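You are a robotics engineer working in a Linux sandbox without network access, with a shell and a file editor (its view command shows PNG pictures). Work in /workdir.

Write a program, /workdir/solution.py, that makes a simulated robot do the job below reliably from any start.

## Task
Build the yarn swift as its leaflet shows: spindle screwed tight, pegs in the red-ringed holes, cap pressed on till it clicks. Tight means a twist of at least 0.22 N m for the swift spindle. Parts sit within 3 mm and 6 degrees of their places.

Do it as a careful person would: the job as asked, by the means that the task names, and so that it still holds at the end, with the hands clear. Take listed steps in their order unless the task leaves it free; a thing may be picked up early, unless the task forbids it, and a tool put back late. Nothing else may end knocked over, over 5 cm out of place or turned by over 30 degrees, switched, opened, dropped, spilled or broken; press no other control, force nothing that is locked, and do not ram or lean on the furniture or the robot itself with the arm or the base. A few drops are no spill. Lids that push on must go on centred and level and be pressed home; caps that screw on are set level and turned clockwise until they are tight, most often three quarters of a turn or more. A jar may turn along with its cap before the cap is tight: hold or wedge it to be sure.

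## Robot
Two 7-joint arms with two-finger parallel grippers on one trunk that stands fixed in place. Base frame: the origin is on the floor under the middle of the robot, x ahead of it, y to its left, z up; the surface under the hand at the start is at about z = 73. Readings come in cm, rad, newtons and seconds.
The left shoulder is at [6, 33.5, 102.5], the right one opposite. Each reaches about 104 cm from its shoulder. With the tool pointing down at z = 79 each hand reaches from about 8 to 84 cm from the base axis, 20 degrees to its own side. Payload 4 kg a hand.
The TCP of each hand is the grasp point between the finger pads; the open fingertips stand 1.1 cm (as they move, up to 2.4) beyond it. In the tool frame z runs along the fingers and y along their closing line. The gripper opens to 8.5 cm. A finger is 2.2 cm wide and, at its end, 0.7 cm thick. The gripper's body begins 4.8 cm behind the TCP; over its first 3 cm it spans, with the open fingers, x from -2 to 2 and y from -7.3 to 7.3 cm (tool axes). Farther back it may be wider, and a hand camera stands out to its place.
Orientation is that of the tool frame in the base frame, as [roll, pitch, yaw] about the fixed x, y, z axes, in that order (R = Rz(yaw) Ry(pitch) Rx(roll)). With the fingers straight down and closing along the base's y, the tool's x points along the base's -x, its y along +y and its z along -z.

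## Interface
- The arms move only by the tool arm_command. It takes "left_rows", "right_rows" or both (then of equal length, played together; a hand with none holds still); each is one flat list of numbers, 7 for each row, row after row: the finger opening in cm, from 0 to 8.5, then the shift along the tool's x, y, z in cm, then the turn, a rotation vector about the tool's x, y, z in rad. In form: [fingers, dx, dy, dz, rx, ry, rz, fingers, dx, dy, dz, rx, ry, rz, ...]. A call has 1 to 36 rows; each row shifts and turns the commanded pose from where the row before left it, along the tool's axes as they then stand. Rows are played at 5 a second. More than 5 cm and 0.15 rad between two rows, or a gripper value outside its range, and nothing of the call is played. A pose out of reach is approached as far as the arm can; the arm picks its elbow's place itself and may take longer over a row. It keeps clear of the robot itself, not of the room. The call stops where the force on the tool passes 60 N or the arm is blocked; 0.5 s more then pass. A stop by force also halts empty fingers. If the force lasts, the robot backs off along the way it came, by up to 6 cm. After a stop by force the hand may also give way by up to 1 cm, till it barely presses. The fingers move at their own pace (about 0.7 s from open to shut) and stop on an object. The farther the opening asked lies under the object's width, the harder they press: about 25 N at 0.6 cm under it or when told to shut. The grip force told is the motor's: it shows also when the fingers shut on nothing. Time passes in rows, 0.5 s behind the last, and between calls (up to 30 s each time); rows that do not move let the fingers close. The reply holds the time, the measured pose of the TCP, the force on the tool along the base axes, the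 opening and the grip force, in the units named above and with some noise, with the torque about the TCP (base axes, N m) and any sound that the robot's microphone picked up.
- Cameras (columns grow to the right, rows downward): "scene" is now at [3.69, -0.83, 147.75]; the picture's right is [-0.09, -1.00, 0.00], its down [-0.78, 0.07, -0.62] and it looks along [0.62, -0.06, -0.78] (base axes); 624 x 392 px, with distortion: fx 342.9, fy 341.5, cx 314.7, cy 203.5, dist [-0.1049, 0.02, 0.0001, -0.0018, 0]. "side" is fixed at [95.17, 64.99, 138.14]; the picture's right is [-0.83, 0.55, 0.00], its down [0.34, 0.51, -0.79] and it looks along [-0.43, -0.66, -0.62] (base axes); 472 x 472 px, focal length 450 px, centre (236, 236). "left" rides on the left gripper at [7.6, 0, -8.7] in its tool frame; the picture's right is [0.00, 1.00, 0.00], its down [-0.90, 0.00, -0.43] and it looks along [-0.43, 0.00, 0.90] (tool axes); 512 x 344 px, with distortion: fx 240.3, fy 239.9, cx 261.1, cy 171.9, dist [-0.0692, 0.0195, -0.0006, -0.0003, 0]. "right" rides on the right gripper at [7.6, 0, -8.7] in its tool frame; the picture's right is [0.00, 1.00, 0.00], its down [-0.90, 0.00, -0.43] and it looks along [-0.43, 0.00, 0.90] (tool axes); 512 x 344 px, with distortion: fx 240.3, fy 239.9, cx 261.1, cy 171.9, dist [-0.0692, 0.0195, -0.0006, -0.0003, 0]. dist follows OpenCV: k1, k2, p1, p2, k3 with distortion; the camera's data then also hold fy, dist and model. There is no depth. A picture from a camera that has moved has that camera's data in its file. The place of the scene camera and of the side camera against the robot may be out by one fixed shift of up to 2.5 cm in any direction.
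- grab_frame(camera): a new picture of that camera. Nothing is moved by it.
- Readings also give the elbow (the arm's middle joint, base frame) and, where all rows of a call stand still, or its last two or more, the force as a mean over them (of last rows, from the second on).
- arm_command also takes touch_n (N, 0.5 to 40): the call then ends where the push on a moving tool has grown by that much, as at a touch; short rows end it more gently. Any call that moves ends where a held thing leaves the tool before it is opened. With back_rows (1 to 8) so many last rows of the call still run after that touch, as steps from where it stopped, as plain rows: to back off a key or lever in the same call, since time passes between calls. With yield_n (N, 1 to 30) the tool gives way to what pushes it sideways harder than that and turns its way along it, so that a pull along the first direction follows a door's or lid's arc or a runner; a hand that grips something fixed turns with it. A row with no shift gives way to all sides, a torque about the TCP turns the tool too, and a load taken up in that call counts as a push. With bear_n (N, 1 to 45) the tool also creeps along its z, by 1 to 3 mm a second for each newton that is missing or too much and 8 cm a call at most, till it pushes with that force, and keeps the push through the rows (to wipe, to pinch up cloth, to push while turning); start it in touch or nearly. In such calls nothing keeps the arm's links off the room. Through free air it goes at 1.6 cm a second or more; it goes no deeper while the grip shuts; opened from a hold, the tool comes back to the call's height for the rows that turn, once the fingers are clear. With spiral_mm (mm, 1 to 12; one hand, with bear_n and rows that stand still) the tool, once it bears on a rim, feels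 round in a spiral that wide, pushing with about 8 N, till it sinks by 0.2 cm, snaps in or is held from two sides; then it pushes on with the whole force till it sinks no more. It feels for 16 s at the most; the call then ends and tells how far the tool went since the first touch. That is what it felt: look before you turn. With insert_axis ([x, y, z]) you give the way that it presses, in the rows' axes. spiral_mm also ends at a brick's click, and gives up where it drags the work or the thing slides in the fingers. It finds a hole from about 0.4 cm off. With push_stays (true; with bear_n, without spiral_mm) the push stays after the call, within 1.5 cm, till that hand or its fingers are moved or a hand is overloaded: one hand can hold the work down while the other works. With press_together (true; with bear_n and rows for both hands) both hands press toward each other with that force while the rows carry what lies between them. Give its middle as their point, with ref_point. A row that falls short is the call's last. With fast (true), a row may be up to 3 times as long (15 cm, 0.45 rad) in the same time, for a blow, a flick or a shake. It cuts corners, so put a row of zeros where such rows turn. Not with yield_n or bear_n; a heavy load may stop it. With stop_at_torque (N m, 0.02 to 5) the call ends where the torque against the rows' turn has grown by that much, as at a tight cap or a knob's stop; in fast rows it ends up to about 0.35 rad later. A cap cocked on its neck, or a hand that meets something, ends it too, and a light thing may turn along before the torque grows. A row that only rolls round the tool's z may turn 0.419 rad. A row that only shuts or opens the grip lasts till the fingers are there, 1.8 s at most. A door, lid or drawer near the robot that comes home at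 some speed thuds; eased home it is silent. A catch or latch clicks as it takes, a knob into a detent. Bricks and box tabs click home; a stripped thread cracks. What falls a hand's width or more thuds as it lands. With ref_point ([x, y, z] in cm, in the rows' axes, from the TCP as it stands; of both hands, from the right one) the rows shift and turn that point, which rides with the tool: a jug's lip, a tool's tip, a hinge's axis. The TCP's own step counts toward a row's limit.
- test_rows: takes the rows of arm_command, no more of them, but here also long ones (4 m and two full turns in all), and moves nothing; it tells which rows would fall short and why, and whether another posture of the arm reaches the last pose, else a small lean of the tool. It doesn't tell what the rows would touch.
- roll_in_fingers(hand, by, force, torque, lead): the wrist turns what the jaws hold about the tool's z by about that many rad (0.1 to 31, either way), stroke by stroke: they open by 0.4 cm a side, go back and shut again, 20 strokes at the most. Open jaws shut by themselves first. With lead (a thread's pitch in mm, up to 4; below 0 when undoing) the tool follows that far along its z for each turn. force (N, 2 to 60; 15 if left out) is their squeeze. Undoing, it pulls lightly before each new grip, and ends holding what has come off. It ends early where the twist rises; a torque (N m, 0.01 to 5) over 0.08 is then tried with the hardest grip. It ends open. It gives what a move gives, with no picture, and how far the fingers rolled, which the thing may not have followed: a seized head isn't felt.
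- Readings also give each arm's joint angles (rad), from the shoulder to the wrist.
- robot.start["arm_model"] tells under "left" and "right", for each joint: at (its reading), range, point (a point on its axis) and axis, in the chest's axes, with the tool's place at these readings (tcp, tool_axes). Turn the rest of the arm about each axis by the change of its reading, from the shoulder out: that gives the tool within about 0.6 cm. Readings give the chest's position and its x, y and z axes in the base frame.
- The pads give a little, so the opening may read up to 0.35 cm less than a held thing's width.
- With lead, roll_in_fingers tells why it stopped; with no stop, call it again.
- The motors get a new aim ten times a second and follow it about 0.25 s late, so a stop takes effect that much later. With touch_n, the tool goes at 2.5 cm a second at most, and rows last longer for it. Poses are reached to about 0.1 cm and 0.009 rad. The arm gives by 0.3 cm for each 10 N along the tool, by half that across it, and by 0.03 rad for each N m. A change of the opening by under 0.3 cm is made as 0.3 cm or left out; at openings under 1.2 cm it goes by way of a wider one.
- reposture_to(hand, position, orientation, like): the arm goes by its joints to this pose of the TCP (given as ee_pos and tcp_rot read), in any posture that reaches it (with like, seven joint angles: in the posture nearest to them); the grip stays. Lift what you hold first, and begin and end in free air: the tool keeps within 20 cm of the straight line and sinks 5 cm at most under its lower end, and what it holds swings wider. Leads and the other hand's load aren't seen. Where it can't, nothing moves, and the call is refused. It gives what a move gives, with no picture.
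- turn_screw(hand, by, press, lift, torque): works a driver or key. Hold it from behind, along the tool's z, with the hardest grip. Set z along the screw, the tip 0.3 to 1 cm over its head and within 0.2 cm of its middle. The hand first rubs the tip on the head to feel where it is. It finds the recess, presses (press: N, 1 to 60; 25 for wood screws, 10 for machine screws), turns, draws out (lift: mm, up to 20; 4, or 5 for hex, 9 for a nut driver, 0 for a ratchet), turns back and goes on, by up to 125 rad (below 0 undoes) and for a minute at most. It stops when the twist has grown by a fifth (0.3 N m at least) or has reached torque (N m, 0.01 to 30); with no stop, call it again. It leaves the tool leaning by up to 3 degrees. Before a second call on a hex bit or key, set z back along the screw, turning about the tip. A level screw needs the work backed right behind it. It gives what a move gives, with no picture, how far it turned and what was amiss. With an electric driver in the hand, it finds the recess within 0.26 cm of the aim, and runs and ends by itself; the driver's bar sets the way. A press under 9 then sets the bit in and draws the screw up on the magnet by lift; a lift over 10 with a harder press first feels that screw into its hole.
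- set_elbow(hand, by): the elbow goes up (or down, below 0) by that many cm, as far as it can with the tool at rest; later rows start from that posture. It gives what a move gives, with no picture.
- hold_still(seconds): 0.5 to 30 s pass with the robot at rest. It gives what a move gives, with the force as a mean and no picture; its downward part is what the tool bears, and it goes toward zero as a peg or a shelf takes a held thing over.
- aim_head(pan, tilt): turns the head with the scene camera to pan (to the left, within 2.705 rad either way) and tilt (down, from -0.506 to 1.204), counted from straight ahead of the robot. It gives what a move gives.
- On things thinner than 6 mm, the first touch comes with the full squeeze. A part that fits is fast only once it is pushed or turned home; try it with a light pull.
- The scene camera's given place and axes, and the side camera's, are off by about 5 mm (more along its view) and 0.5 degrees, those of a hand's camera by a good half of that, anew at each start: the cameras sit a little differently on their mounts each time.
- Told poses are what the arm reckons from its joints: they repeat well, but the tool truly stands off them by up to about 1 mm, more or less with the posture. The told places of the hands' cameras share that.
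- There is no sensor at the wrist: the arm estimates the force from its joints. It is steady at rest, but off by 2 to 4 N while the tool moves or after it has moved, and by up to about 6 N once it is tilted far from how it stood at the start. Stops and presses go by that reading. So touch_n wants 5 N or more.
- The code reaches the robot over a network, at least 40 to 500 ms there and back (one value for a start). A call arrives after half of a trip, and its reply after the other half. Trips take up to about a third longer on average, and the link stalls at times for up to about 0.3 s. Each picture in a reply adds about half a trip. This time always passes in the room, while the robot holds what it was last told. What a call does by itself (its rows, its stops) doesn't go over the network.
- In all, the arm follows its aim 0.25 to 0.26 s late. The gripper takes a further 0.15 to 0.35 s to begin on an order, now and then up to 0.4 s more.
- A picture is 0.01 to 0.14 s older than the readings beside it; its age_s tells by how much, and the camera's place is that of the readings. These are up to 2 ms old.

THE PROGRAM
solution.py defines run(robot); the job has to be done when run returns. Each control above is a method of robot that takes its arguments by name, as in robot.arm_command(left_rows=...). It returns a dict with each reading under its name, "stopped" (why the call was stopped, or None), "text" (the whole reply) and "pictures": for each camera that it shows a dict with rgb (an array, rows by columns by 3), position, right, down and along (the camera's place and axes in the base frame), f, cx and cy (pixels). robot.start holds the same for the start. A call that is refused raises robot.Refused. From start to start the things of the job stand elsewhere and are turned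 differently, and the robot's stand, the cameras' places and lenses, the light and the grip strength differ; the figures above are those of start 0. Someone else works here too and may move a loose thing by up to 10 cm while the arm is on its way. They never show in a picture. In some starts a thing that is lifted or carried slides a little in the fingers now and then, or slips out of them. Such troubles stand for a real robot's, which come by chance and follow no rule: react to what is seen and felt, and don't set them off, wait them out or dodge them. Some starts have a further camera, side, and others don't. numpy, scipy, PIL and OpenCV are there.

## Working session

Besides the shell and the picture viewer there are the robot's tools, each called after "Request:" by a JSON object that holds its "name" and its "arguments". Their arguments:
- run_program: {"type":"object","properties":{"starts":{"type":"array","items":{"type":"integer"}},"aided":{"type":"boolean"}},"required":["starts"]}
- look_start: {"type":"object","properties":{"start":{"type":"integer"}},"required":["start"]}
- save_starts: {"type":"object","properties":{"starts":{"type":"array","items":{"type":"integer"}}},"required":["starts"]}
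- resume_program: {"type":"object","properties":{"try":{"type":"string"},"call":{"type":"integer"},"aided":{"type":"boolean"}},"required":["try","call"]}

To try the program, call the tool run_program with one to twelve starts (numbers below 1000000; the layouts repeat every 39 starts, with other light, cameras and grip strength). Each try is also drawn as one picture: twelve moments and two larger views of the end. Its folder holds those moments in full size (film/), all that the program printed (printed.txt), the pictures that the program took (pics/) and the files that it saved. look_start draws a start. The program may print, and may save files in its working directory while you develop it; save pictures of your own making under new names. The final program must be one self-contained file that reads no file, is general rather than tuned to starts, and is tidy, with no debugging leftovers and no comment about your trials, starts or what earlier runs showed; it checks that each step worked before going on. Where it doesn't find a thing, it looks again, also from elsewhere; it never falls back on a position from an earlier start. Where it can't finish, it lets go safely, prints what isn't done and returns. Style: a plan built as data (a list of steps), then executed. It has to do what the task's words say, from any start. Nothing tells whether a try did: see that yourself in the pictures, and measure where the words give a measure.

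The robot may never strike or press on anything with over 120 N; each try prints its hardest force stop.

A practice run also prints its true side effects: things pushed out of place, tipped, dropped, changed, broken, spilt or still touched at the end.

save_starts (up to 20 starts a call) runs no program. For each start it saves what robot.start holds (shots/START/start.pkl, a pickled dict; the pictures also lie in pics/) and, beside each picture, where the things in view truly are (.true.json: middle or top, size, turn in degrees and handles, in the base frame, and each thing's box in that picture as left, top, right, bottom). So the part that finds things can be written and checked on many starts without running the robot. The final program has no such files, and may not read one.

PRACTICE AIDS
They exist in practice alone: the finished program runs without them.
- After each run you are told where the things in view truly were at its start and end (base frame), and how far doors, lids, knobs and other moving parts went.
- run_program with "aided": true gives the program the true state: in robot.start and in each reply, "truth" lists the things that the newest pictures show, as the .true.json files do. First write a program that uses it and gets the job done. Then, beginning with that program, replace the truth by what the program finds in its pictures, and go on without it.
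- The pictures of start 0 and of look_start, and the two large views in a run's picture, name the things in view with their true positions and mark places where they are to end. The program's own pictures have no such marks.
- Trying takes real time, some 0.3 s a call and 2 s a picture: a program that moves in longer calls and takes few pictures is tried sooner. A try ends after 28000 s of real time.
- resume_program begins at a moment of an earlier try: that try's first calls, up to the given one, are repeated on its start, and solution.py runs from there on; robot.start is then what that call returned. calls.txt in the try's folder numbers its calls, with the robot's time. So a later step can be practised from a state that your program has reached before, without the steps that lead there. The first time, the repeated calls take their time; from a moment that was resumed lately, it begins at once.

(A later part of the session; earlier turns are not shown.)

```bash
cd /workdir && cat src/e_arm.py src/f_planning.py
```

```text
# ---------------------------------------------------------------- arms

ROW_SHIFT, ROW_TURN, CALL_ROWS = 4.5, 0.14, 36
EASY_POSTURE = np.array([0.1, 0.65, -0.6, 1.5, 0.35, 1.1, 2.0])
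DOWN = np.diag([-1.0, 1, -1, 1])


def pointing(place, yaw, lean=0.0, lean_to=0.0):
    """A tool pose with the fingers down, their tips leaned towards the direction lean_to."""
    axis = np.array([np.sin(lean_to), -np.cos(lean_to), 0])
    return shift(place) @ turn(axis * lean) @ turn(Z * yaw) @ DOWN


def sweep(start, goal, about_tool=False, long_way=False, step=ROW_SHIFT, per_row=1):
    """Evenly spaced poses after start up to goal, turning about the vertical or the tool."""
    change = goal[:3, :3] @ start[:3, :3].T
    axis = start[:3, 2] if about_tool else Z
    swung = change @ axis
    swing = unit(np.cross(axis, swung)) * np.arccos(np.clip(axis @ swung, -1, 1))
    spin = rotation_vector(turn(-swing)[:3, :3] @ change) @ axis
    if long_way:
        spin -= np.copysign(2 * np.pi, spin)
    if not about_tool:
        swing = turn(-Z * spin)[:3, :3] @ swing
    way = place_of(goal) - place_of(start)
    count = per_row * int(max(length(way) / step, np.hypot(spin, length(swing)) / ROW_TURN) + 1)
    poses = []
    for part in np.arange(1, count + 1) / count:
        turns = turn(swing * part), turn(axis * spin * part)
        pose = (turns[0] @ turns[1] if about_tool else turns[1] @ turns[0]) @ start
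        pose[:3, 3] = place_of(start) + way * part
        poses.append(pose)
    return poses


class Chain:
    """An arm's joints, to tell beforehand what it can reach. Works on batches of postures."""

    def __init__(self, model, chest):
        self.at = np.array(model["at"])
        self.low, self.high = np.array(model["range"]).T
        self.points = carry(chest, model["point"])
        self.axes = unit(np.array(model["axis"]) @ chest[:3, :3].T)
        tool = shift(model["tcp"])
        tool[:3, :3] = Rotation.from_matrix(np.transpose(model["tool_axes"])).as_matrix()
        self.tool = chest @ tool
        self.shoulder = self.points[1]

    def forward(self, joints):
        """The tool's poses, and the joints' points and axes."""
        pose = np.tile(np.eye(4), (len(joints), 1, 1))
        step, points, axes = pose.copy(), [], []
        for point, axis, angles in zip(self.points, self.axes, (joints - self.at).T):
            points.append(pose[:, :3, :3] @ point + pose[:, :3, 3])
            axes.append(pose[:, :3, :3] @ axis)
            cross = np.cross(np.eye(3), axis)
            step[:, :3, :3] = (np.eye(3) + np.sin(angles)[:, None, None] * cross
                               + (1 - np.cos(angles))[:, None, None] * (cross @ cross))
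            step[:, :3, 3] = point - step[:, :3, :3] @ point
            pose = pose @ step
        return pose @ self.tool, np.stack(points, 1), np.stack(axes, 1)

    def approach(self, joints, goals, rounds, ease):
        """Postures that reach the goals, drawn towards the easy one, and by how much they miss."""
        for _ in range(rounds):
            tool, points, axes = self.forward(joints)
            error = np.c_[(goals - tool)[:, :3, 3] / 30,
                          rotation_vector(goals[:, :3, :3] @ tool[:, :3, :3].transpose(0, 2, 1))]
            miss = length(error) * 30
            error /= np.maximum(length(error) / 0.7, 1)[:, None]
            rates = np.concatenate([np.cross(axes, tool[:, None, :3, 3] - points) / 30, axes], 2)
            drift = ease * (EASY_POSTURE - joints) * [0, 0, 1, 0, 0, 0, 0]
            error -= (drift[:, None] @ rates)[:, 0]
            gains = np.linalg.solve(rates.transpose(0, 2, 1) @ rates + 1e-3 * np.eye(6), error[..., None])
            joints = joints + drift + (rates @ gains)[..., 0]
            joints[:, 3] = np.maximum(joints[:, 3], 0.12)
        return joints, miss

    def strain(self, joints, miss):
        """A cost that grows as a posture nears the ends of its joints, and is infinite beyond."""
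        room = np.minimum(joints - self.low, self.high - joints)
        cost = (np.maximum(1 - room / [0.4, 0.3, 0.4, 0.5, 0.4, 0.35, 0.6], 0) ** 2).sum(1) * 4
        return np.where((miss < 0.1) & (room > 0.1).all(1), cost, np.inf)

    def solve(self, goals):
        """Easy postures for the goals, and their strain."""
        goals = np.asarray(goals)
        joints = np.tile(EASY_POSTURE, (len(goals), 1))
        rolled = np.linalg.solve(self.forward(joints[:1])[0], goals)
        joints[:, 6] += np.arctan2(rolled[:, 1, 0] - rolled[:, 0, 1], rolled[:, 0, 0] + rolled[:, 1, 1])
        joints, _ = self.approach(joints, goals, 7, 0.5)
        joints, miss = self.approach(joints, goals, 4, 0.0)
        joints[:, 6] = wrap(joints[:, 6])
        return joints, self.strain(joints, miss)

    def can_follow(self, joints, poses):
        """Whether the arm gets along the poses from that posture, without winding up its wrist."""
        joints = joints[None]
        for pose in poses[::2] + poses[-1:]:
            joints, miss = self.approach(joints, pose[None], 3, 0.1)
            beyond = np.maximum(self.low - joints, joints - self.high)[0]
            if miss[0] > 1.0 or (beyond > [0, 0, 0, 0, 0, 0.05, 0.3]).any():
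                return False
        return True


class Arm:
    """One arm with its hand: what it was told, what it reads, and what it holds."""

    def __init__(self, robot, side):
        self.robot, self.side = robot, side
        self.sign = 1 if side == "left" else -1
        chest = shift(robot.start["chest position"])
        chest[:3, :3] = np.transpose(robot.start["chest axes"])
        self.chain = Chain(robot.start["arm_model"][side], chest)
        self.mount = CAMERA
        self.other = self.held = self.held_name = self.destination = None
        self.heard_click = False
        self.take_in(robot.start, True)
        self.opening = min(self.width, FULL_OPENING)

    def take_in(self, reply, anew):
        """Keeps a reply's readings; anew says that the arm now aims where it stands."""
        def read(name):
            return np.array(reply[f"{self.side}_{name}"], float)

        self.pose = shift(read("ee_pos"))
        self.pose[:3, :3] = Rotation.from_euler("xyz", read("tcp_rot")).as_matrix()
        self.joints, self.width = read("joint angles"), float(read("width"))
        self.force, self.moment = read("wrist_force"), read("moment")
        self.stopped = reply["stopped"]
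        self.heard_click |= bool(re.search("heard:.*(snap|click)", reply["text"]))
        if anew or self.stopped:
            self.aim = self.pose

    def call(self, control, **arguments):
        """One of the robot's controls that moves the hand by itself."""
        self.take_in(getattr(self.robot, control)(hand=self.side, **arguments), True)

    def rows_through(self, poses):
        rows = []
        for pose in poses:
            step = inverse(self.aim) @ pose
            rows += [self.opening, *place_of(step), *rotation_vector(step)]
            self.aim = pose
        return [float(number) for number in rows]

    def fell_short(self):
        off = inverse(self.aim) @ self.pose
        if length(place_of(off)) > 1.0 or length(rotation_vector(off)) > 0.08:
            self.aim = self.pose
            return True
        return bool(self.stopped)

    def go(self, goal, step=ROW_SHIFT, **options):
        """A straight move that comes to rest."""
        return play({self: sweep(self.aim, goal, step=step) + [goal]}, **options)

    def contorted(self):
        """Whether the arm stands far from the easy posture for its pose, as with a flipped wrist."""
        return np.abs(self.joints - self.chain.solve([self.aim])[0][0])[:6].max() > 1.1

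    def unwind(self, goal):
        """Goes to the goal by the joints, if the posture is far from the easy one there."""
        easy = self.chain.solve([goal])[0][0]
        if self.contorted() or abs(self.joints[6] - easy[6]) > 3:
            self.call("reposture_to", position=place_of(goal).tolist(), like=easy.tolist(),
                      orientation=Rotation.from_matrix(goal[:3, :3]).as_euler("xyz").tolist())

    def fingers(self, opening):
        self.opening = float(np.clip(opening, 0, FULL_OPENING))
        play({self: [self.aim]})

    def grips(self, width):
        """Whether the fingers stand as they do on a thing that wide."""
        return abs(self.width - width + 0.1) < 0.45

    def look(self):
        picture = self.robot.grab_frame(camera=self.side)["pictures"][self.side]
        own = [thing for thing in self.body() if thing.kind != "palm"]
        return View(picture, self.mount, own + self.other.body())

    def body(self):
        """The hand as it stands, and what it holds."""
        things = [Thing("fingers", finger_shape(round(self.width, 1)), self.pose),
                  Thing("palm", PALM, self.pose)]
        return things + ([self.held.at(self.pose @ self.held.pose)] if self.held else [])


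def play(moves, **options):
    """Moves each arm through its poses, one to a row. Tells whether they got to the last."""
    count = max(map(len, moves.values()))
    moves = {arm: poses + poses[-1:] * (count - len(poses)) for arm, poses in moves.items()}
    for first in range(0, count, CALL_ROWS):
        rows = {f"{arm.side}_rows": arm.rows_through(poses[first:first + CALL_ROWS])
                for arm, poses in moves.items()}
        reply = next(iter(moves)).robot.arm_command(**rows, **options)
        for arm in moves:
            arm.take_in(reply, "bear_n" in options)
        if any([arm.fell_short() for arm in moves]):
            return False
    return True


def fly(moves):
    """Plays a long move, after which the arms aim anew from where they have got to."""
    arrived = play(moves)
    for arm in moves:
        arm.aim = arm.pose
    return arrived


# ---------------------------------------------------------------- room to move

class Relief:
    """How high things stand over each spot, to keep hands and loads clear of them."""

    STEP, CORNER, SIZE = 0.2, np.array([0.0, -90.0]), (650, 900)

    def __init__(self, things, floor):
        self.floor, self.widened = floor, {}
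        self.ground = np.full(self.SIZE, floor, np.float32)
        self.top = np.zeros(self.SIZE, np.float32)
        for thing in things:
            if thing.kind == "board":
                corners = self.cells(carry(thing.pose, BOARD_CORNERS * 1.01))
                cv2.fillConvexPoly(self.ground, corners[:, ::-1].astype(np.int32), float(thing.pose[2, 3]))
            for solid in thing.shape.solids:
                self.add(solid, thing.pose)

    def add(self, solid, pose):
        corners = carry(pose, solid.corners)
        cells = self.cells(corners)
        low, high = cells.min(0), cells.max(0) + 1
        covered = np.zeros(high - low, np.uint8)
        cv2.fillConvexPoly(covered, cv2.convexHull((cells - low)[:, ::-1].astype(np.int32)), 1)
        spots = lattice(*map(range, low, high)) * self.STEP + self.CORNER
        planes = solid.planes @ inverse(pose)
        planes = planes[planes[:, 2] > 0.2]
        height = (-(spots @ planes[:, :2].T + planes[:, 3]) / planes[:, 2]).min(1, initial=corners[:, 2].max())
        patch = self.top[low[0]:high[0], low[1]:high[1]]
        np.maximum(patch, covered * height.reshape(covered.shape), out=patch)

    def cells(self, points):
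        cells = np.round((points[..., :2] - self.CORNER) / self.STEP).astype(int)
        return cells.clip(0, np.subtract(self.SIZE, 1))

    def overlap(self, points, margin):
        """By how much each set of points must rise to keep that margin from things and stay off the floor."""
        if margin not in self.widened:
            disc = cv2.getStructuringElement(cv2.MORPH_ELLIPSE, (2 * round(margin / self.STEP) + 1,) * 2)
            self.widened[margin] = np.maximum(cv2.dilate(self.top, disc) + margin / 2, self.ground + 0.04)
        cells = self.cells(points)
        return (self.widened[margin][cells[..., 0], cells[..., 1]] - points[..., 2]).max(-1)

    def clear(self, points, margin):
        return self.overlap(points, margin) < 0

    def crowding(self, poses, opening):
        """A cost for how near the hand comes to things in these poses; infinite if it touches."""
        fingers = carry_each(poses, finger_shape(round(opening, 1)).skin())
        palm = carry_each(poses, PALM.skin(1.6))
        cost = np.where(self.clear(fingers, 0.2) & self.clear(palm - 0.4 * Z, 1.0), 0.0, np.inf)
        return cost + 1.0 * ~self.clear(fingers, 0.6) + 0.7 * ~self.clear(palm - 1.2 * Z, 2.4)


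def hand_points(arm, opening):
    """Points on the hand and its load, in the tool's frame."""
    points = [finger_shape(round(opening, 1)).skin(), PALM.skin(1.6)]
    return np.vstack(points + ([carry(arm.held.pose, arm.held.shape.skin())] if arm.held else []))


def limbs(chain, joints):
    """Points along the middle of the upper arm and the forearm, for each posture."""
    points = chain.forward(joints)[1]
    parts = np.linspace(0, 1, 7)[:, None]
    return np.concatenate([points[:, None, a] * (1 - parts) + points[:, None, b] * parts
                           for a, b in ((1, 3), (3, 5))], 1)


def gaps_to(other, poses, points):
    """For each pose, how far these points of a hand keep from the other arm, up to 5 cm."""
    skin = [carry(thing.pose, thing.shape.skin(1.6)) for thing in other.body()]
    placed = carry_each(np.asarray(poses), points)
    near = cKDTree(np.vstack(skin)).query(placed, distance_upper_bound=5)[0]
    core = cKDTree(limbs(other.chain, other.joints[None])[0]).query(placed, distance_upper_bound=10)[0]
    return np.minimum(near, core - 5).min(1, initial=5)


def arch(heights):
    """The lowest profile without a dip that is nowhere under the heights."""
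    profile, at = heights.copy(), 0
    while at < len(heights) - 1:
        span = ((heights[at + 1:] - heights[at]) / np.arange(1, len(heights) - at)).argmax() + 1
        profile[at:at + span + 1] = np.linspace(heights[at], heights[at + span], span + 1)
        at += span
    return profile


# How far a way may bulge to the side and upwards, and how high over the table it keeps.
DIRECT = ((0, 0), (0, 8))
DETOURS = DIRECT + ((12, 0), (-12, 0), (12, 10), (-12, 10), (24, 4), (-24, 4), (0, 18))
HEADROOM = 4.2


def route(arm, goal, relief, bulges=DIRECT):
    """Poses that take the hand up, over things and down to the goal; None if there are none."""
    start, points = arm.aim, hand_points(arm, max(arm.opening, arm.width))
    sideways = unit(np.cross(Z, place_of(goal - start)) + 1e-3 * Y)
    least_gap = min(2.5, gaps_to(arm.other, [start], points[::3])[0] - 0.3)
    for about_tool, long_way in ((False, False), (True, False), (True, True), (False, True)):
        straight = np.array([start] + sweep(start, goal, about_tool, long_way, per_row=3))
        bulge = np.minimum(1.5 * np.sin(np.linspace(0, np.pi, len(straight))), 1)
        for aside, over in bulges:
            way = straight.copy()
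            way[:, :3, 3] += aside * bulge[:, None] * sideways
            placed = carry_each(way, points)
            lifts = np.max([relief.overlap(placed, 1.6) + 0.6, over * bulge,
                            relief.floor + HEADROOM - placed[..., 2].min(1)], 0)
            tops = [raised(*row) for row in zip(way[::3], arch(maximum_filter1d(lifts, 5)[::3]))]
            poses = sweep(start, tops[0], step=2.5) + tops[:1]
            poses += [pose for a, b in zip(tops, tops[1:]) for pose in sweep(a, b, step=ROW_SHIFT + 0.3)]
            poses += tops[-1:] + sweep(tops[-1], goal, step=2.5)
            if gaps_to(arm.other, poses, points[::3]).min() > least_gap and arm.chain.can_follow(arm.joints, poses):
                return poses + [goal]
    return None


# ---------------------------------------------------------------- grips

Grip = namedtuple("Grip", "pose cost")
Transfer = namedtuple("Transfer", "cost arm hold opening goal")
WIDTHS = {"foot": 3.4, "cross bar": 3.4, "dark arm": 3.0, "pale arm": 3.0,
          "washer": 4.0, "spindle": 4.2, "peg": 1.8, "cap": 2.6}
# For turned parts: the height that is gripped, and how far the fingertips may pass it.
HOLDS = {"washer": (0.2, (0.5, 0.1)), "spindle": (2.0, (1.0,)),
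         "peg": (6.6, (1.4, 0.6, 0.0)), "cap": (1.35, (1.0, 0.6, 0.2))}
HOVER, PLAY, SQUEEZE = 5.0, (2.2, 1.0), 0.8


@lru_cache(None)
def grips(kind):
    """The tool's poses on a part, all with the fingers closing along the part's y."""
    def grip(point, tilt, beyond, cost):
        back = shift(Z * (beyond - fingertip(WIDTHS[kind])))
        return Grip(shift(point) @ turn(Y * tilt * DEG) @ DOWN @ back, cost)

    if kind in BARS:
        return [grip([along, 0, 0.2 + 1.1 * abs(np.sin(tilt * DEG))], tilt, 0, cost + (tilt / 30) ** 2)
                for along, cost in ((3.4, 0), (4.4, 0.8), (-3.4, 2.5), (-4.4, 3.3), (6.5, 4))
                for tilt in range(-30, 31, 10)]
    height, passes = HOLDS[kind]
    tilts = (-10, 0, 10, 20, 180) if kind == "washer" else np.arange(-180, 180, 11.25)
    return [grip(Z * height, tilt, beyond, n) for n, beyond in enumerate(passes) for tilt in tilts]


def likenesses(kind, pose):
    """The poses in which a part fills the same place as in this one."""
    if kind in BARS:
        return np.array([pose, pose @ turn(Z * np.pi)])
    if abs(pose[2, 2]) < 0.95:
        pose = pose @ turn(Z * np.arctan2(pose[2, 1], pose[2, 0]))
    return np.array([pose @ turn(Z * angle) for angle in np.arange(0, 360, 15) * DEG])


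def hand_costs(arm, tools, relief, opening, hover):
    """What it costs to have the tool in each pose and that far above it, and the wrist's angle."""
    costs, wrists = np.full(len(tools), np.inf), np.zeros(len(tools))
    lean = np.arccos(np.clip(-tools[:, 2, 2], -1, 1))
    fit = np.flatnonzero((lean < 62 * DEG) & (np.abs(tools[:, 2, 1]) < 0.27))
    if len(fit):
        joints, strain = arm.chain.solve(tools[fit])
        strain = (strain + arm.chain.solve(raised(tools[fit], hover))[1]) / 2
        wrists[fit] = joints[:, 6]
        fit, strain = fit[np.isfinite(strain)], strain[np.isfinite(strain)]
    if len(fit):
        costs[fit] = (strain + relief.crowding(tools[fit], opening) + (lean[fit] / (35 * DEG)) ** 2
                      + 12 * np.abs(tools[fit, 2, 1]))
    return costs, wrists


def transfers(kind, start, goals, arm_costs, relief, entry):
    """For each goal, the cheapest way to take the part from the start and set it there."""
    on_part = np.array([grip.pose for grip in grips(kind)])
    grip_costs = np.array([grip.cost for grip in grips(kind)])
    starts = likenesses(kind, start)
    if kind in BARS:
        edge = shift(Z * 0.8)
        starts = np.array([raised(pose, abs(lean) * 2.6) @ edge @ turn(X * lean) @ inverse(edge)
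                           for pose in starts for lean in (0, 0.12, -0.12, 0.24, -0.24)])
    ends = np.array([likenesses(kind, goal) for goal in goals])
    picks = starts[None] @ on_part[:, None]
    best = [Transfer(np.inf, None, None, None, None)] * len(goals)
    for arm, arm_cost in arm_costs.items():
        tries = [hand_costs(arm, picks.reshape(-1, 4, 4), relief, WIDTHS[kind] + gap, HOVER) for gap in PLAY]
        pick_costs = np.array([costs + n for n, (costs, _) in enumerate(tries)]).reshape(2, *picks.shape[:2])
        pick_wrists = tries[0][1].reshape(picks.shape[:2])
        for g in np.flatnonzero(np.isfinite(pick_costs).any((0, 2))):
            costs, wrists = hand_costs(arm, ends.reshape(-1, 4, 4) @ on_part[g], relief,
                                       WIDTHS[kind] + PLAY[1], entry + 2)
            costs, wrists = costs.reshape(ends.shape[:2]), wrists.reshape(ends.shape[:2])
            total = (arm_cost + grip_costs[g] + pick_costs[:, g].min(0)[:, None] + costs[:, None]
                     + 0.15 * np.abs(wrists[:, None] - pick_wrists[g][:, None])
                     + 0.05 * np.abs(pick_wrists[g] - arm.joints[6])[:, None])
            for n, table in enumerate(total):
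                s, e = np.unravel_index(table.argmin(), table.shape)
                if table[s, e] < best[n].cost:
                    hold = inverse(start) @ starts[s], on_part[g]
                    opening = WIDTHS[kind] + PLAY[pick_costs[:, g, s].argmin()]
                    best[n] = Transfer(table[s, e], arm, hold, opening, ends[n, e])
    return best


# ---------------------------------------------------------------- places to look from

def viewpoints(mount, target, leans, distances):
    """Tool poses from which the hand's camera has the target in the upper middle of its picture."""
    poses = []
    for lean, distance, side, up in lattice(np.multiply(leans, DEG), distances, (-1, 1), (0.05, 0.35)):
        camera = turn(Y * lean) @ shift(Z * distance) @ turn(X * np.pi) @ turn(Z * side * np.pi / 2) @ turn(X * -up)
        poses.append(camera @ inverse(mount))
    bearings = np.array([shift(target) @ turn(Z * angle) for angle in np.arange(0, 360, 15) * DEG])
    return (bearings[:, None] @ np.array(poses)).reshape(-1, 4, 4)


def telling(eye, part, blockers, direction):
    """How much a part's edges near its nose, seen from the eye, tell of its place along a direction."""
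    rows = part.shape.contours(carry(inverse(part.pose), eye))
    points, tangents = carry(part.pose, rows[:, :3]), rows[:, 3:6] @ part.pose[:3, :3].T
    weights = rows[:, 6] / (1 + (length(rows[:, :3] - Z * part.shape.low[2]) / 3) ** 2)
    weights *= ~np.any([part.hides(eye, points, 0.06)] + [t.hides(eye, points, -0.3) for t in blockers], 0)
    return weights @ (unit(np.cross(tangents, points - eye)) @ direction * 20 / length(points - eye)) ** 2


def ranked_viewpoints(arm, target, relief, blockers, leans, distances):
    """Reachable, unhindered viewpoints of the target, best first.

    If the other hand holds a part, those are preferred that show what its own camera cannot tell.
    """
    other, tools = arm.other, viewpoints(arm.mount, target, leans, distances)
    tools = np.vstack([tools[tools[:, 2, 2] < -0.55], arm.aim[None]])
    joints, costs = arm.chain.solve(tools)
    costs += relief.crowding(raised(tools, -2.0), FULL_OPENING)
    costs += 0.02 * length((tools - arm.aim)[:, :3, 3]) + 0.1 * np.abs(joints[:, 6] - arm.joints[6])
    cameras = tools @ arm.mount
    sights = target - cameras[:, :3, 3]
    centred = (unit(sights) * cameras[:, :3, 2]).sum(1) > 0.92
    steep = -unit(sights)[:, 2] > np.cos((max(leans) + 2) * DEG)
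    costs += np.where(centred & steep & (length(sights) < max(distances) + 1), 0.08 * length(sights), np.inf)
    gaps = length(limbs(arm.chain, joints)[:, :, None] - limbs(other.chain, other.joints[None])).min((1, 2))
    costs += np.where(gaps < 14, np.inf, np.maximum(22 - gaps, 0) * 0.2)
    fit = np.flatnonzero(np.isfinite(costs))
    around = target + np.vstack([circle(1.0, 0.3, 6), Z * 1.2])
    eyes, points = np.repeat(cameras[fit, :3, 3], len(around), 0), np.tile(around, (len(fit), 1))
    hidden = np.any([thing.hides(eyes, points) for thing in blockers], 0).reshape(-1, len(around)).sum(1)
    costs[fit] += np.where(hidden > 3, np.inf, hidden)
    if other.held:
        *hand, part = other.body()
        depth = unit(target - place_of(other.pose @ other.mount))
        eyes, which = np.unique(cameras[fit, :3, 3].round(1), axis=0, return_inverse=True)
        told = np.array([telling(eye, part, hand, depth) for eye in eyes])
        costs[fit] += 4 * np.sqrt(told.max(initial=0.1) / (told[which.ravel()] + 0.1))
    for n in np.argsort(costs)[:np.isfinite(costs).sum()]:
        if gaps_to(other, tools[n:n + 1], hand_points(arm, FULL_OPENING))[0] > 3.5:
            yield tools[n]
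```

```bash
cd /workdir && cat src/g_cell.py
```

```text
# ---------------------------------------------------------------- the swift

# Where a part goes (its pose on a carrier), by which fitted parts that seat is measured, and
# the heights over the seat at which the part begins to enter, is let go, and comes to rest.
Joint = namedtuple("Joint", "carrier pose marks entry release rest", defaults=(0.0, 0.0))
BASE = ("foot", "cross bar", "spindle", "washer")
PEGS = ("peg 1", "peg 2", "peg 3", "peg 4")
ROTOR = ("dark arm", "pale arm", *PEGS, "cap")
KNOB_TOP = FOOT_HEIGHT + KNOB_HEIGHT
PIN_LEFT, CAP_AT = PIN - WASHER_HEIGHT, ARM_HEIGHT + 0.2
THREAD, THREAD_PITCH = STUD - FOOT_HEIGHT / 2, 0.125
JOINTS = {
    "cross bar": Joint("foot", flat(0, 0, 0, 90 * DEG), BASE[:1], FOOT_HEIGHT / 2),
    "spindle": Joint("foot", flat(0, 0, FOOT_HEIGHT), BASE[:2], STUD, THREAD, THREAD),
    "washer": Joint("foot", flat(0, 0, KNOB_TOP), BASE[:3], PIN, 0.6),
    "dark arm": Joint("foot", flat(0, 0, KNOB_TOP + WASHER_HEIGHT, 45 * DEG), BASE, PIN_LEFT),
    "pale arm": Joint("dark arm", flat(0, 0, 0, 90 * DEG), ("dark arm", "spindle"), PIN_LEFT - ARM_HEIGHT / 2),
    "peg 1": Joint("dark arm", flat(RING_AT, 0, ARM_HEIGHT), ("dark arm",), TENON),
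    "peg 2": Joint("dark arm", flat(-RING_AT, 0, ARM_HEIGHT), ("dark arm",), TENON),
    "peg 3": Joint("dark arm", flat(0, RING_AT, ARM_HEIGHT), ("pale arm",), TENON),
    "peg 4": Joint("dark arm", flat(0, -RING_AT, ARM_HEIGHT), ("pale arm",), TENON),
    "cap": Joint("dark arm", flat(0, 0, CAP_AT), ("pale arm", "dark arm", "spindle"), PIN_LEFT - CAP_AT),
}
PARTS = BASE + ROTOR


def kind_of(name):
    return "peg" if name in PEGS else name


def part_at(name, pose):
    return Thing(kind_of(name), SHAPES[kind_of(name)], pose)


def on_site(name):
    """A part's pose in the finished swift, against the foot."""
    return on_site(JOINTS[name].carrier) @ JOINTS[name].pose if name in JOINTS else np.eye(4)


def nearest_likeness(kind, pose, to):
    """Of the poses in which a part fills the same place as in pose, the one nearest to another."""
    yaw = yaw_of(inverse(pose) @ to)
    return pose @ turn(Z * (np.round(yaw / np.pi) * np.pi if kind in BARS else yaw))


def room_left(sites, name, points):
    """By how much a thing's points keep out of the way of the bars that are fitted before it."""
    room = np.inf
    for bar_name in BARS:
        if name not in PARTS or PARTS.index(bar_name) < max(PARTS.index(name), 1):
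            local = np.abs(carry_each(inverse(sites @ on_site(bar_name)), points)[..., :2])
            gap = length(np.maximum(local - SHAPES[bar_name].high[:2], 0)).min(-1)
            needed = 2.0 if bar_name in BASE else 1.0 if name in BARS else 3.0
            room = np.minimum(room, gap - needed)
    return room


def footprint(thing):
    points = carry(thing.pose, thing.shape.skin(1.6))
    return points[np.unique(np.round(points[:, :2] / 1.2), axis=0, return_index=True)[1]]


def site_costs(sites, things):
    """How ill each pose of the foot suits: for what lies in the way there, and for the reach."""
    costs = np.zeros(len(sites))
    for name, thing in things.items():
        if name != "foot":
            room = room_left(sites, name, footprint(thing))
            in_the_way = np.inf if name in PEGS or name not in PARTS else 6.0
            costs += np.where(room < 0, in_the_way, np.maximum(1 - room / 3, 0) ** 2)
    rings = carry_each(sites, np.array([place_of(on_site(peg)) for peg in PEGS]))
    costs += (np.maximum(rings[..., 0].max(1) - 70, 0) / 6) ** 2 + (sites[:, 1, 3] / 14) ** 2
    costs += (np.maximum(44 - sites[:, 0, 3], 0) / 6) ** 2
    ends = carry_each(sites, circle(10.0, count=4))
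    return np.where(on_board(things["board"], ends, 1.0).all(1), costs, np.inf)


def board_poses(board, step, yaws):
    spots = lattice(np.arange(-26, 9, step), np.arange(-40, 41, step))
    return (board.pose @ np.array([flat(x, y, 0) for x, y in spots])[:, None]
            @ np.array([turn(Z * yaw * DEG) for yaw in yaws])).reshape(-1, 4, 4)


# ---------------------------------------------------------------- the work place

# Where both hands look from: offset from the middle of their half of the board, yaw and lean.
STATIONS = (((-4, 0, 27), 80, 0), ((-10, 0, 25), 165, -10), ((-8, 0, 17), 100, 0))
FAR_STATIONS = (((-12, 20, 28), 170, 0), ((-12, 18, 28), 20, 10), ((-22, 0, 28), 110, 0))


class Cell:
    """The two arms, and what is known of the things on the table."""

    def __init__(self, robot):
        self.arms = left, right = Arm(robot, "left"), Arm(robot, "right")
        left.other, right.other = right, left
        self.things = {}
        self.built = []
        self.last_pick, self.failures = (None, None), Counter()
        self.floor = SURFACE_GUESS + BOARD_THICKNESS

    def free_arms(self):
        return [arm for arm in self.arms if arm.held is None]

    def holder_of(self, name):
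        return next((arm for arm in self.arms if arm.held and arm.held_name == name), None)

    def all_but(self, *names):
        return [thing for name, thing in self.things.items() if name not in names]

    def relief(self, *without):
        return Relief(self.all_but(*without), self.floor - BOARD_THICKNESS)

    def seat(self, name):
        """Where a part belongs, as the swift now stands or is going to."""
        carrier = JOINTS[name].carrier
        return (self.things[carrier].pose if carrier in self.built else self.seat(carrier)) @ JOINTS[name].pose

    def move_built(self, name, motion):
        """Books a level motion of a fitted part: its group follows, and the other keeps to the axis."""
        group, hub = BASE if name in BASE else ROTOR, place_of(self.things["foot"].pose)
        along = shift((carry(motion, hub) - hub) * [1, 1, 0])
        turned_along = along @ shift(hub) @ turn(Z * yaw_of(motion)) @ shift(-hub)
        for part in self.built:
            thing = self.things[part]
            self.things[part] = thing.at((turned_along if part in group else along) @ thing.pose)

    # ------------------------------------------------------------ moving

    def rest_pose(self, arm):
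        return pointing((43, arm.sign * 46, self.floor + 26), arm.sign * 120 * DEG)

    def travel(self, arm, goal):
        """Takes the hand over things to the goal; the other one gives way if it must."""
        if arm.held is None and arm.contorted():
            self.park(arm)
        relief = self.relief()
        poses = route(arm, goal, relief)
        for giving_way in (arm.other, arm):
            if poses is None and (giving_way is arm or giving_way.held is None):
                self.park(giving_way)
            poses = poses or route(arm, goal, relief, DETOURS)
        if poses is None:
            raise Setback(f"the {arm.side} hand has no free way")
        if not fly({arm: poses}):
            raise Setback(f"the {arm.side} hand did not get there ({arm.stopped or 'out of reach'})")

    def park(self, arm):
        """Takes a hand out of the way, into an easy posture."""
        goal = self.rest_pose(arm)
        if length(place_of(arm.pose - goal)) > 1:
            poses = route(arm, goal, self.relief(), DETOURS)
            fly({arm: poses or sweep(arm.aim, raised(arm.aim, max(goal[2, 3] + 6 - arm.aim[2, 3], 0)))})
        arm.unwind(goal)

    # ------------------------------------------------------------ looking

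    def look_from(self, centres, offset, yaw, lean):
        """One view from each free hand, in mirrored poses beside the two centres."""
        relief, moves = self.relief(), {}
        for arm, centre in zip(self.arms, centres):
            if arm.held is None:
                goal = pointing(centre + np.multiply(offset, (1, arm.sign, 1)), arm.sign * yaw * DEG,
                                lean * DEG, arm.sign * yaw * DEG)
                arm.opening = FULL_OPENING
                if arm.pose[2, 3] > self.floor + 22:
                    arm.unwind(goal)
                moves[arm] = route(arm, goal, relief) or [arm.aim]
        fly(moves)
        return [arm.look() for arm in moves]

    def halves(self):
        return carry(self.things["board"].pose, [(-8, 22, 0), (-8, -22, 0)])

    def survey(self):
        """Finds the board, learns how the cameras sit on the hands, and finds all the parts."""
        self.things = {}
        high = self.floor + 33
        fly({arm: sweep(arm.aim, raised(arm.aim, max(high - arm.aim[2, 3], 0))) for arm in self.arms})
        pairs, board = [], None
        for x, yaw, lean in ((46, 20, 12), (52, 90, 0), (40, 40, 25)):
            pairs.append(self.look_from(np.zeros((2, 3)), (x, 26, high), yaw, lean))
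            board = find_board(sum(pairs, []), self.floor)
            if board:
                break
        if board is None:
            raise Setback("the green board does not show")
        self.set_board(board)
        pairs += [self.look_from(self.halves(), *station) for station in STATIONS]
        by_hand, views = list(zip(*pairs)), sum(pairs, [])
        self.set_mounts(by_hand, [rough_mount(own) for own in by_hand])
        self.find_loose(BARS, views)
        bars = [self.things[name] for name in BARS if name in self.things]
        mounts, higher = calibrate(by_hand, bars, [self.things["leaflet"]])
        self.set_mounts(by_hand, mounts)
        self.floor += higher
        self.things = {}
        self.set_board(find_board(views, self.floor) or board)
        self.find_loose(BARS + PEGS + ("washer", "spindle", "cap"), views)

    def set_mounts(self, views_by_hand, mounts):
        for arm, views, mount in zip(self.arms, views_by_hand, mounts):
            arm.mount = mount
            for view in views:
                view.mount = mount

    def set_board(self, board):
        self.things["board"] = board
        self.things["leaflet"] = part_at("leaflet", board.pose @ shift(LEAFLET_AT))

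    def find_loose(self, names, views):
        for name in names:
            found = find(kind_of(name), views, self.things["board"], self.all_but("board", name))
            if found:
                self.things[name] = found

    def locate(self, name, views):
        """Measures a part, with all that is fixed to it. Tells whether it is still about where it was."""
        group = [part for part in self.built if (part in BASE) == (name in BASE)] if name in self.built else [name]
        spread = (0.5, 0.5, 0.1 if name in self.built else 0, 0, 0, 0.06)
        things = [self.things[part] for part in group]
        motion, share, amount = refit(things, views, self.all_but(*group), spread, (12, 4, 3, 2))
        if share < (0.45 if name in self.built else least_share(kind_of(name))) or amount < 20:
            return False
        if name in self.built:
            self.move_built(name, motion)
        else:
            self.things[name] = self.things[name].at(motion @ self.things[name].pose)
        return True

    def turns_out_reversed(self, name, view):
        """Whether a close view shows a turned part the other way round. If so, books it so."""
        part = self.things[name]
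        middle = shift(Z * BODIES[part.kind][1])
        rival = part.at(part.pose @ middle @ turn(Y * np.pi) @ inverse(middle))
        own, other = (fitted(thing, [view], self.all_but(name), (4, 3, 2)) for thing in (part, rival))
        if other.merit > 1.15 * own.merit:
            self.things[name] = other.thing
        return self.things[name] is not part

    def is_seated(self, name, views):
        """Whether a part that is lost from sight stands in its seat. If so, books it as fitted."""
        if name in JOINTS and set(PARTS[:PARTS.index(name)]) <= set(self.built):
            for height in {0.0, JOINTS[name].rest}:
                with suppress(Setback):
                    self.confirm(name, views[-2:], height)
                    return True
                self.things.pop(name, None)
        return False

    def in_view(self, name, views):
        """Whether much of a part would show in the views, if it were where it is booked."""
        part, others = self.things[name], self.all_but(name)
        return sum(visible_edges(view, part, view.hands + others)[3].sum() for view in views) > 30

    def find_again(self, name, views):
        """Measures a part or, if it has left its place, seeks it all over the views. Tells whether it was found."""
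        if name in self.things and not self.in_view(name, views):
            return False
        if self.locate(name, views) if name in self.things else self.is_seated(name, views):
            return True
        board, kind = self.things["board"], kind_of(name)
        if name in self.built:
            last = self.things[name].pose
            found = find(kind, views, board, self.all_but("board", *self.built), last[2, 3] - self.floor)
            if found:
                self.move_built(name, nearest_likeness(kind, found.pose, last) @ inverse(last))
        else:
            found = find(kind, views, board, self.all_but("board", name))
            if found:
                self.things[name] = found
        return found is not None

    def search(self, names, places=()):
        """Looks for parts: near these places and where they were last, then over the board, then round it."""
        def near(target):
            arms = sorted(self.free_arms(), key=lambda arm: -arm.sign * target[1])
            return list(islice((arm.look() for arm in arms if self.watch(arm, target, (10, 25, 40), (28, 34))), 1))

        def lookouts():
            yield from map(near, places)
            for name in names[::-1]:
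                if name in missing and name in self.things:
                    yield near(place_of(self.things[name].pose))
            for arm in self.free_arms():
                self.park(arm)
            for station in STATIONS + FAR_STATIONS:
                yield self.look_from(self.halves(), *station)

        missing, views = list(names), []
        for new in filter(None, lookouts()):
            views += new
            missing = [name for name in missing if not self.find_again(name, views)]
            if not missing:
                return
        raise Setback(f"the {missing[0]} does not show anywhere")

    def watch(self, arm, target, leans=(32, 45, 58), distances=(19, 23, 28, 33)):
        """Brings the hand's camera to where it sees the target well."""
        blockers = arm.other.body()[:2]
        blockers += [thing for thing in self.things.values() if thing.distance(target[None])[0] > 2.5]
        if arm.contorted():
            self.park(arm)
        arm.opening = FULL_OPENING
        relief = self.relief()
        for tool in islice(ranked_viewpoints(arm, target, relief, blockers, leans, distances), 12):
            if np.allclose(tool, arm.aim) and arm.width > FULL_OPENING - 0.2:
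                return True
            poses = route(arm, tool, relief)
            if poses and fly({arm: poses}):
                return True
        return False

    def compare(self, name, part, views, frame, spread, reach=12):
        """Measures a part, free to move by that spread in that frame, and the parts that it goes on.

        A part that no hand holds is taken to move with those. Returns its pose, or None if it is
        not there, and its seat, both in the first view's reckoning.
        """
        seat, marks = self.seat(name), JOINTS[name].marks
        spreads, sights = [], []
        part_links = [unknown(spreads, spread, frame)]
        mark_links = group_links(spreads, [self.things[mark] for mark in marks],
                                 (0.3, 0.3, 0.08, 0.002, 0.002, 0.03), seat)
        part_links += [] if self.holder_of(name) else mark_links[0]
        for n, view in enumerate(views):
            astray = [unknown(spreads, (0.15,) * 3 + (0.003,) * 3, shift(place_of(seat)), -1)] if n else []
            nearer = [] if name in BARS else [unknown(spreads, (0, 0, 0.3, 0, 0, 0), facing(view, middle_of(part)))]
            hands = [thing for thing in view.hands if thing.kind not in SHAPES]
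            sights.append(Sight(view, part, hands + self.all_but(name), part_links + nearer + astray))
            sights += [Sight(view, self.things[mark], hands + [part] + self.all_but(mark, name), links + astray)
                       for mark, links in zip(marks, mark_links)]
        values, scores = adjust(sights, spreads, (reach, 4, 3, 2, 2))
        is_part = np.array([sight.thing is part for sight in sights])
        if np.dot(scores[~is_part].sum(0), (1, -0.5)) <= 0:
            raise Setback(f"the {marks[0]} is not where it was")
        measured = seat @ twist(values[1])
        self.move_built(marks[0], measured @ inverse(seat))
        shows = np.dot(scores[is_part].sum(0), (1, -0.55 if name in BARS else -0.4)) > 0
        return moved(Sight(None, part, [], part_links), values).pose if shows else None, measured

    def measure(self, arm, views, unsure):
        """Measures how the held part sits in the fingers. Returns its seat, as the first view has it."""
        name, tool = arm.held_name, views[0].tool
        for slide in (0.75,) if unsure else (0.25, 0.75):
            pose, seat = self.compare(name, arm.held.at(tool @ arm.held.pose), views, tool @ shift(Z * 1.5),
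                                      (slide, 0.04, slide, 0.008, slide / 8, 0.008), int(4 + 32 * slide))
            if pose is not None:
                arm.held = arm.held.at(inverse(tool) @ pose)
                return seat
        raise Setback(f"the {name} does not sit in the fingers as it should")

    def confirm(self, name, views, height=0.0):
        """Checks that a part is in its seat, about that high over it, and books it as fitted.

        Returns how high it stands.
        """
        expected = part_at(name, raised(self.seat(name), height))
        pose, seat = self.compare(name, expected, views, expected.pose, (0.1, 0.1, 0.3, 0.02, 0.02, 0.02))
        self.built = [part for part in self.built if part != name]
        self.things.pop(name, None)
        if pose is None:
            raise Setback(f"the {name} does not show in its seat")
        height = np.clip(pose[2, 3] - seat[2, 3], 0, JOINTS[name].rest)
        off = inverse(raised(seat, height)) @ pose
        if length(place_of(off)) > 0.28 or length(rotation_vector(off)) > 0.1:
            self.things[name] = expected.at(pose)
            raise Setback(f"the {name} is {length(place_of(off)):.1f} cm off its seat")
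        self.things[name] = expected.at(raised(self.seat(name), height))
        self.built.append(name)
        return height

    # ------------------------------------------------------------ handling

    def pick(self, name, transfer):
        """Takes a part from where it lies and lifts it clear."""
        arm, (spin, grip) = transfer.arm, transfer.hold
        planned = self.things[name].pose @ spin @ grip
        arm.opening, arm.destination, self.last_pick = transfer.opening, None, (name, arm)
        self.travel(arm, raised(planned, HOVER))
        view = arm.look()
        if not self.locate(name, [view]):
            raise Setback(f"the {name} is not where it was")
        part = self.things[name]
        if (name == "cap" or abs(part.pose[2, 2]) < 0.5) and self.turns_out_reversed(name, view):
            raise Setback(f"the {name} lies the other way round")
        tool = part.pose @ spin @ grip
        shifted = length(place_of(tool - planned)) > 0.2
        if shifted and np.isinf(self.relief(name).crowding(tool[None], arm.opening)[0]):
            raise Setback(f"the fingers have no room beside the {name}")
        arm.go(raised(tool, HOVER - 1))
        if not arm.go(tool, step=0.5, touch_n=8) and arm.pose[2, 3] > tool[2, 3] + 0.3:
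            raise Setback(f"the fingers met something above the {name}")
        arm.fingers(WIDTHS[part.kind] - SQUEEZE)
        if not arm.grips(WIDTHS[part.kind]):
            raise Setback(f"the fingers did not close on the {name}")
        short = shift(place_of(inverse(arm.pose) @ tool) * [1, 0, 1])
        arm.held, arm.held_name = self.things.pop(name).at(short @ inverse(grip)), name
        if not arm.go(raised(arm.aim, 3.0), step=0.8):
            raise Setback(f"the {name} did not come up ({arm.stopped})")

    def let_go(self, arm):
        """Opens the fingers and lifts them off the part."""
        part, arm.held = arm.held.at(arm.pose @ arm.held.pose), None
        self.things[arm.held_name] = part
        arm.fingers(WIDTHS[part.kind] + PLAY[1])
        arm.go(raised(arm.aim, HOVER), step=1.2)

    def set_down(self, arm, goal):
        """Carries the held part to a pose on the board and leaves it there."""
        tool = goal @ inverse(arm.held.pose)
        self.travel(arm, raised(tool, 2.0))
        if not arm.go(raised(tool, -0.3), step=0.2, touch_n=6) and arm.pose[2, 3] > tool[2, 3] + 1.0:
            raise Setback(f"the {arm.held_name} met something on its way down")
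        self.let_go(arm)
        self.things[arm.held_name].pose = goal

    def line_up(self, arm, tool, seat, height):
        """Brings the held part, last seen with the tool at that pose, that high over its seat.

        Returns how far it was off to the side.
        """
        now = tool @ arm.held.pose
        goal = raised(nearest_likeness(arm.held.kind, seat, now), height)
        wanted = goal @ inverse(now) @ arm.pose
        nose, misses = carry(arm.held.pose, Z * arm.held.shape.low[2]), []
        for gain in (1.0, 0.8, 0.6):
            off, miss = inverse(arm.pose) @ wanted, carry(wanted, nose) - carry(arm.pose, nose)
            misses.append(length(miss[:2]))
            if misses[-1] < 0.04 and abs(miss[2]) < 0.2 and length(rotation_vector(off)) < 0.01:
                break
            arm.go(arm.aim @ twist(gain * np.r_[place_of(off), rotation_vector(off)]), step=0.6)
        return misses[0]
```

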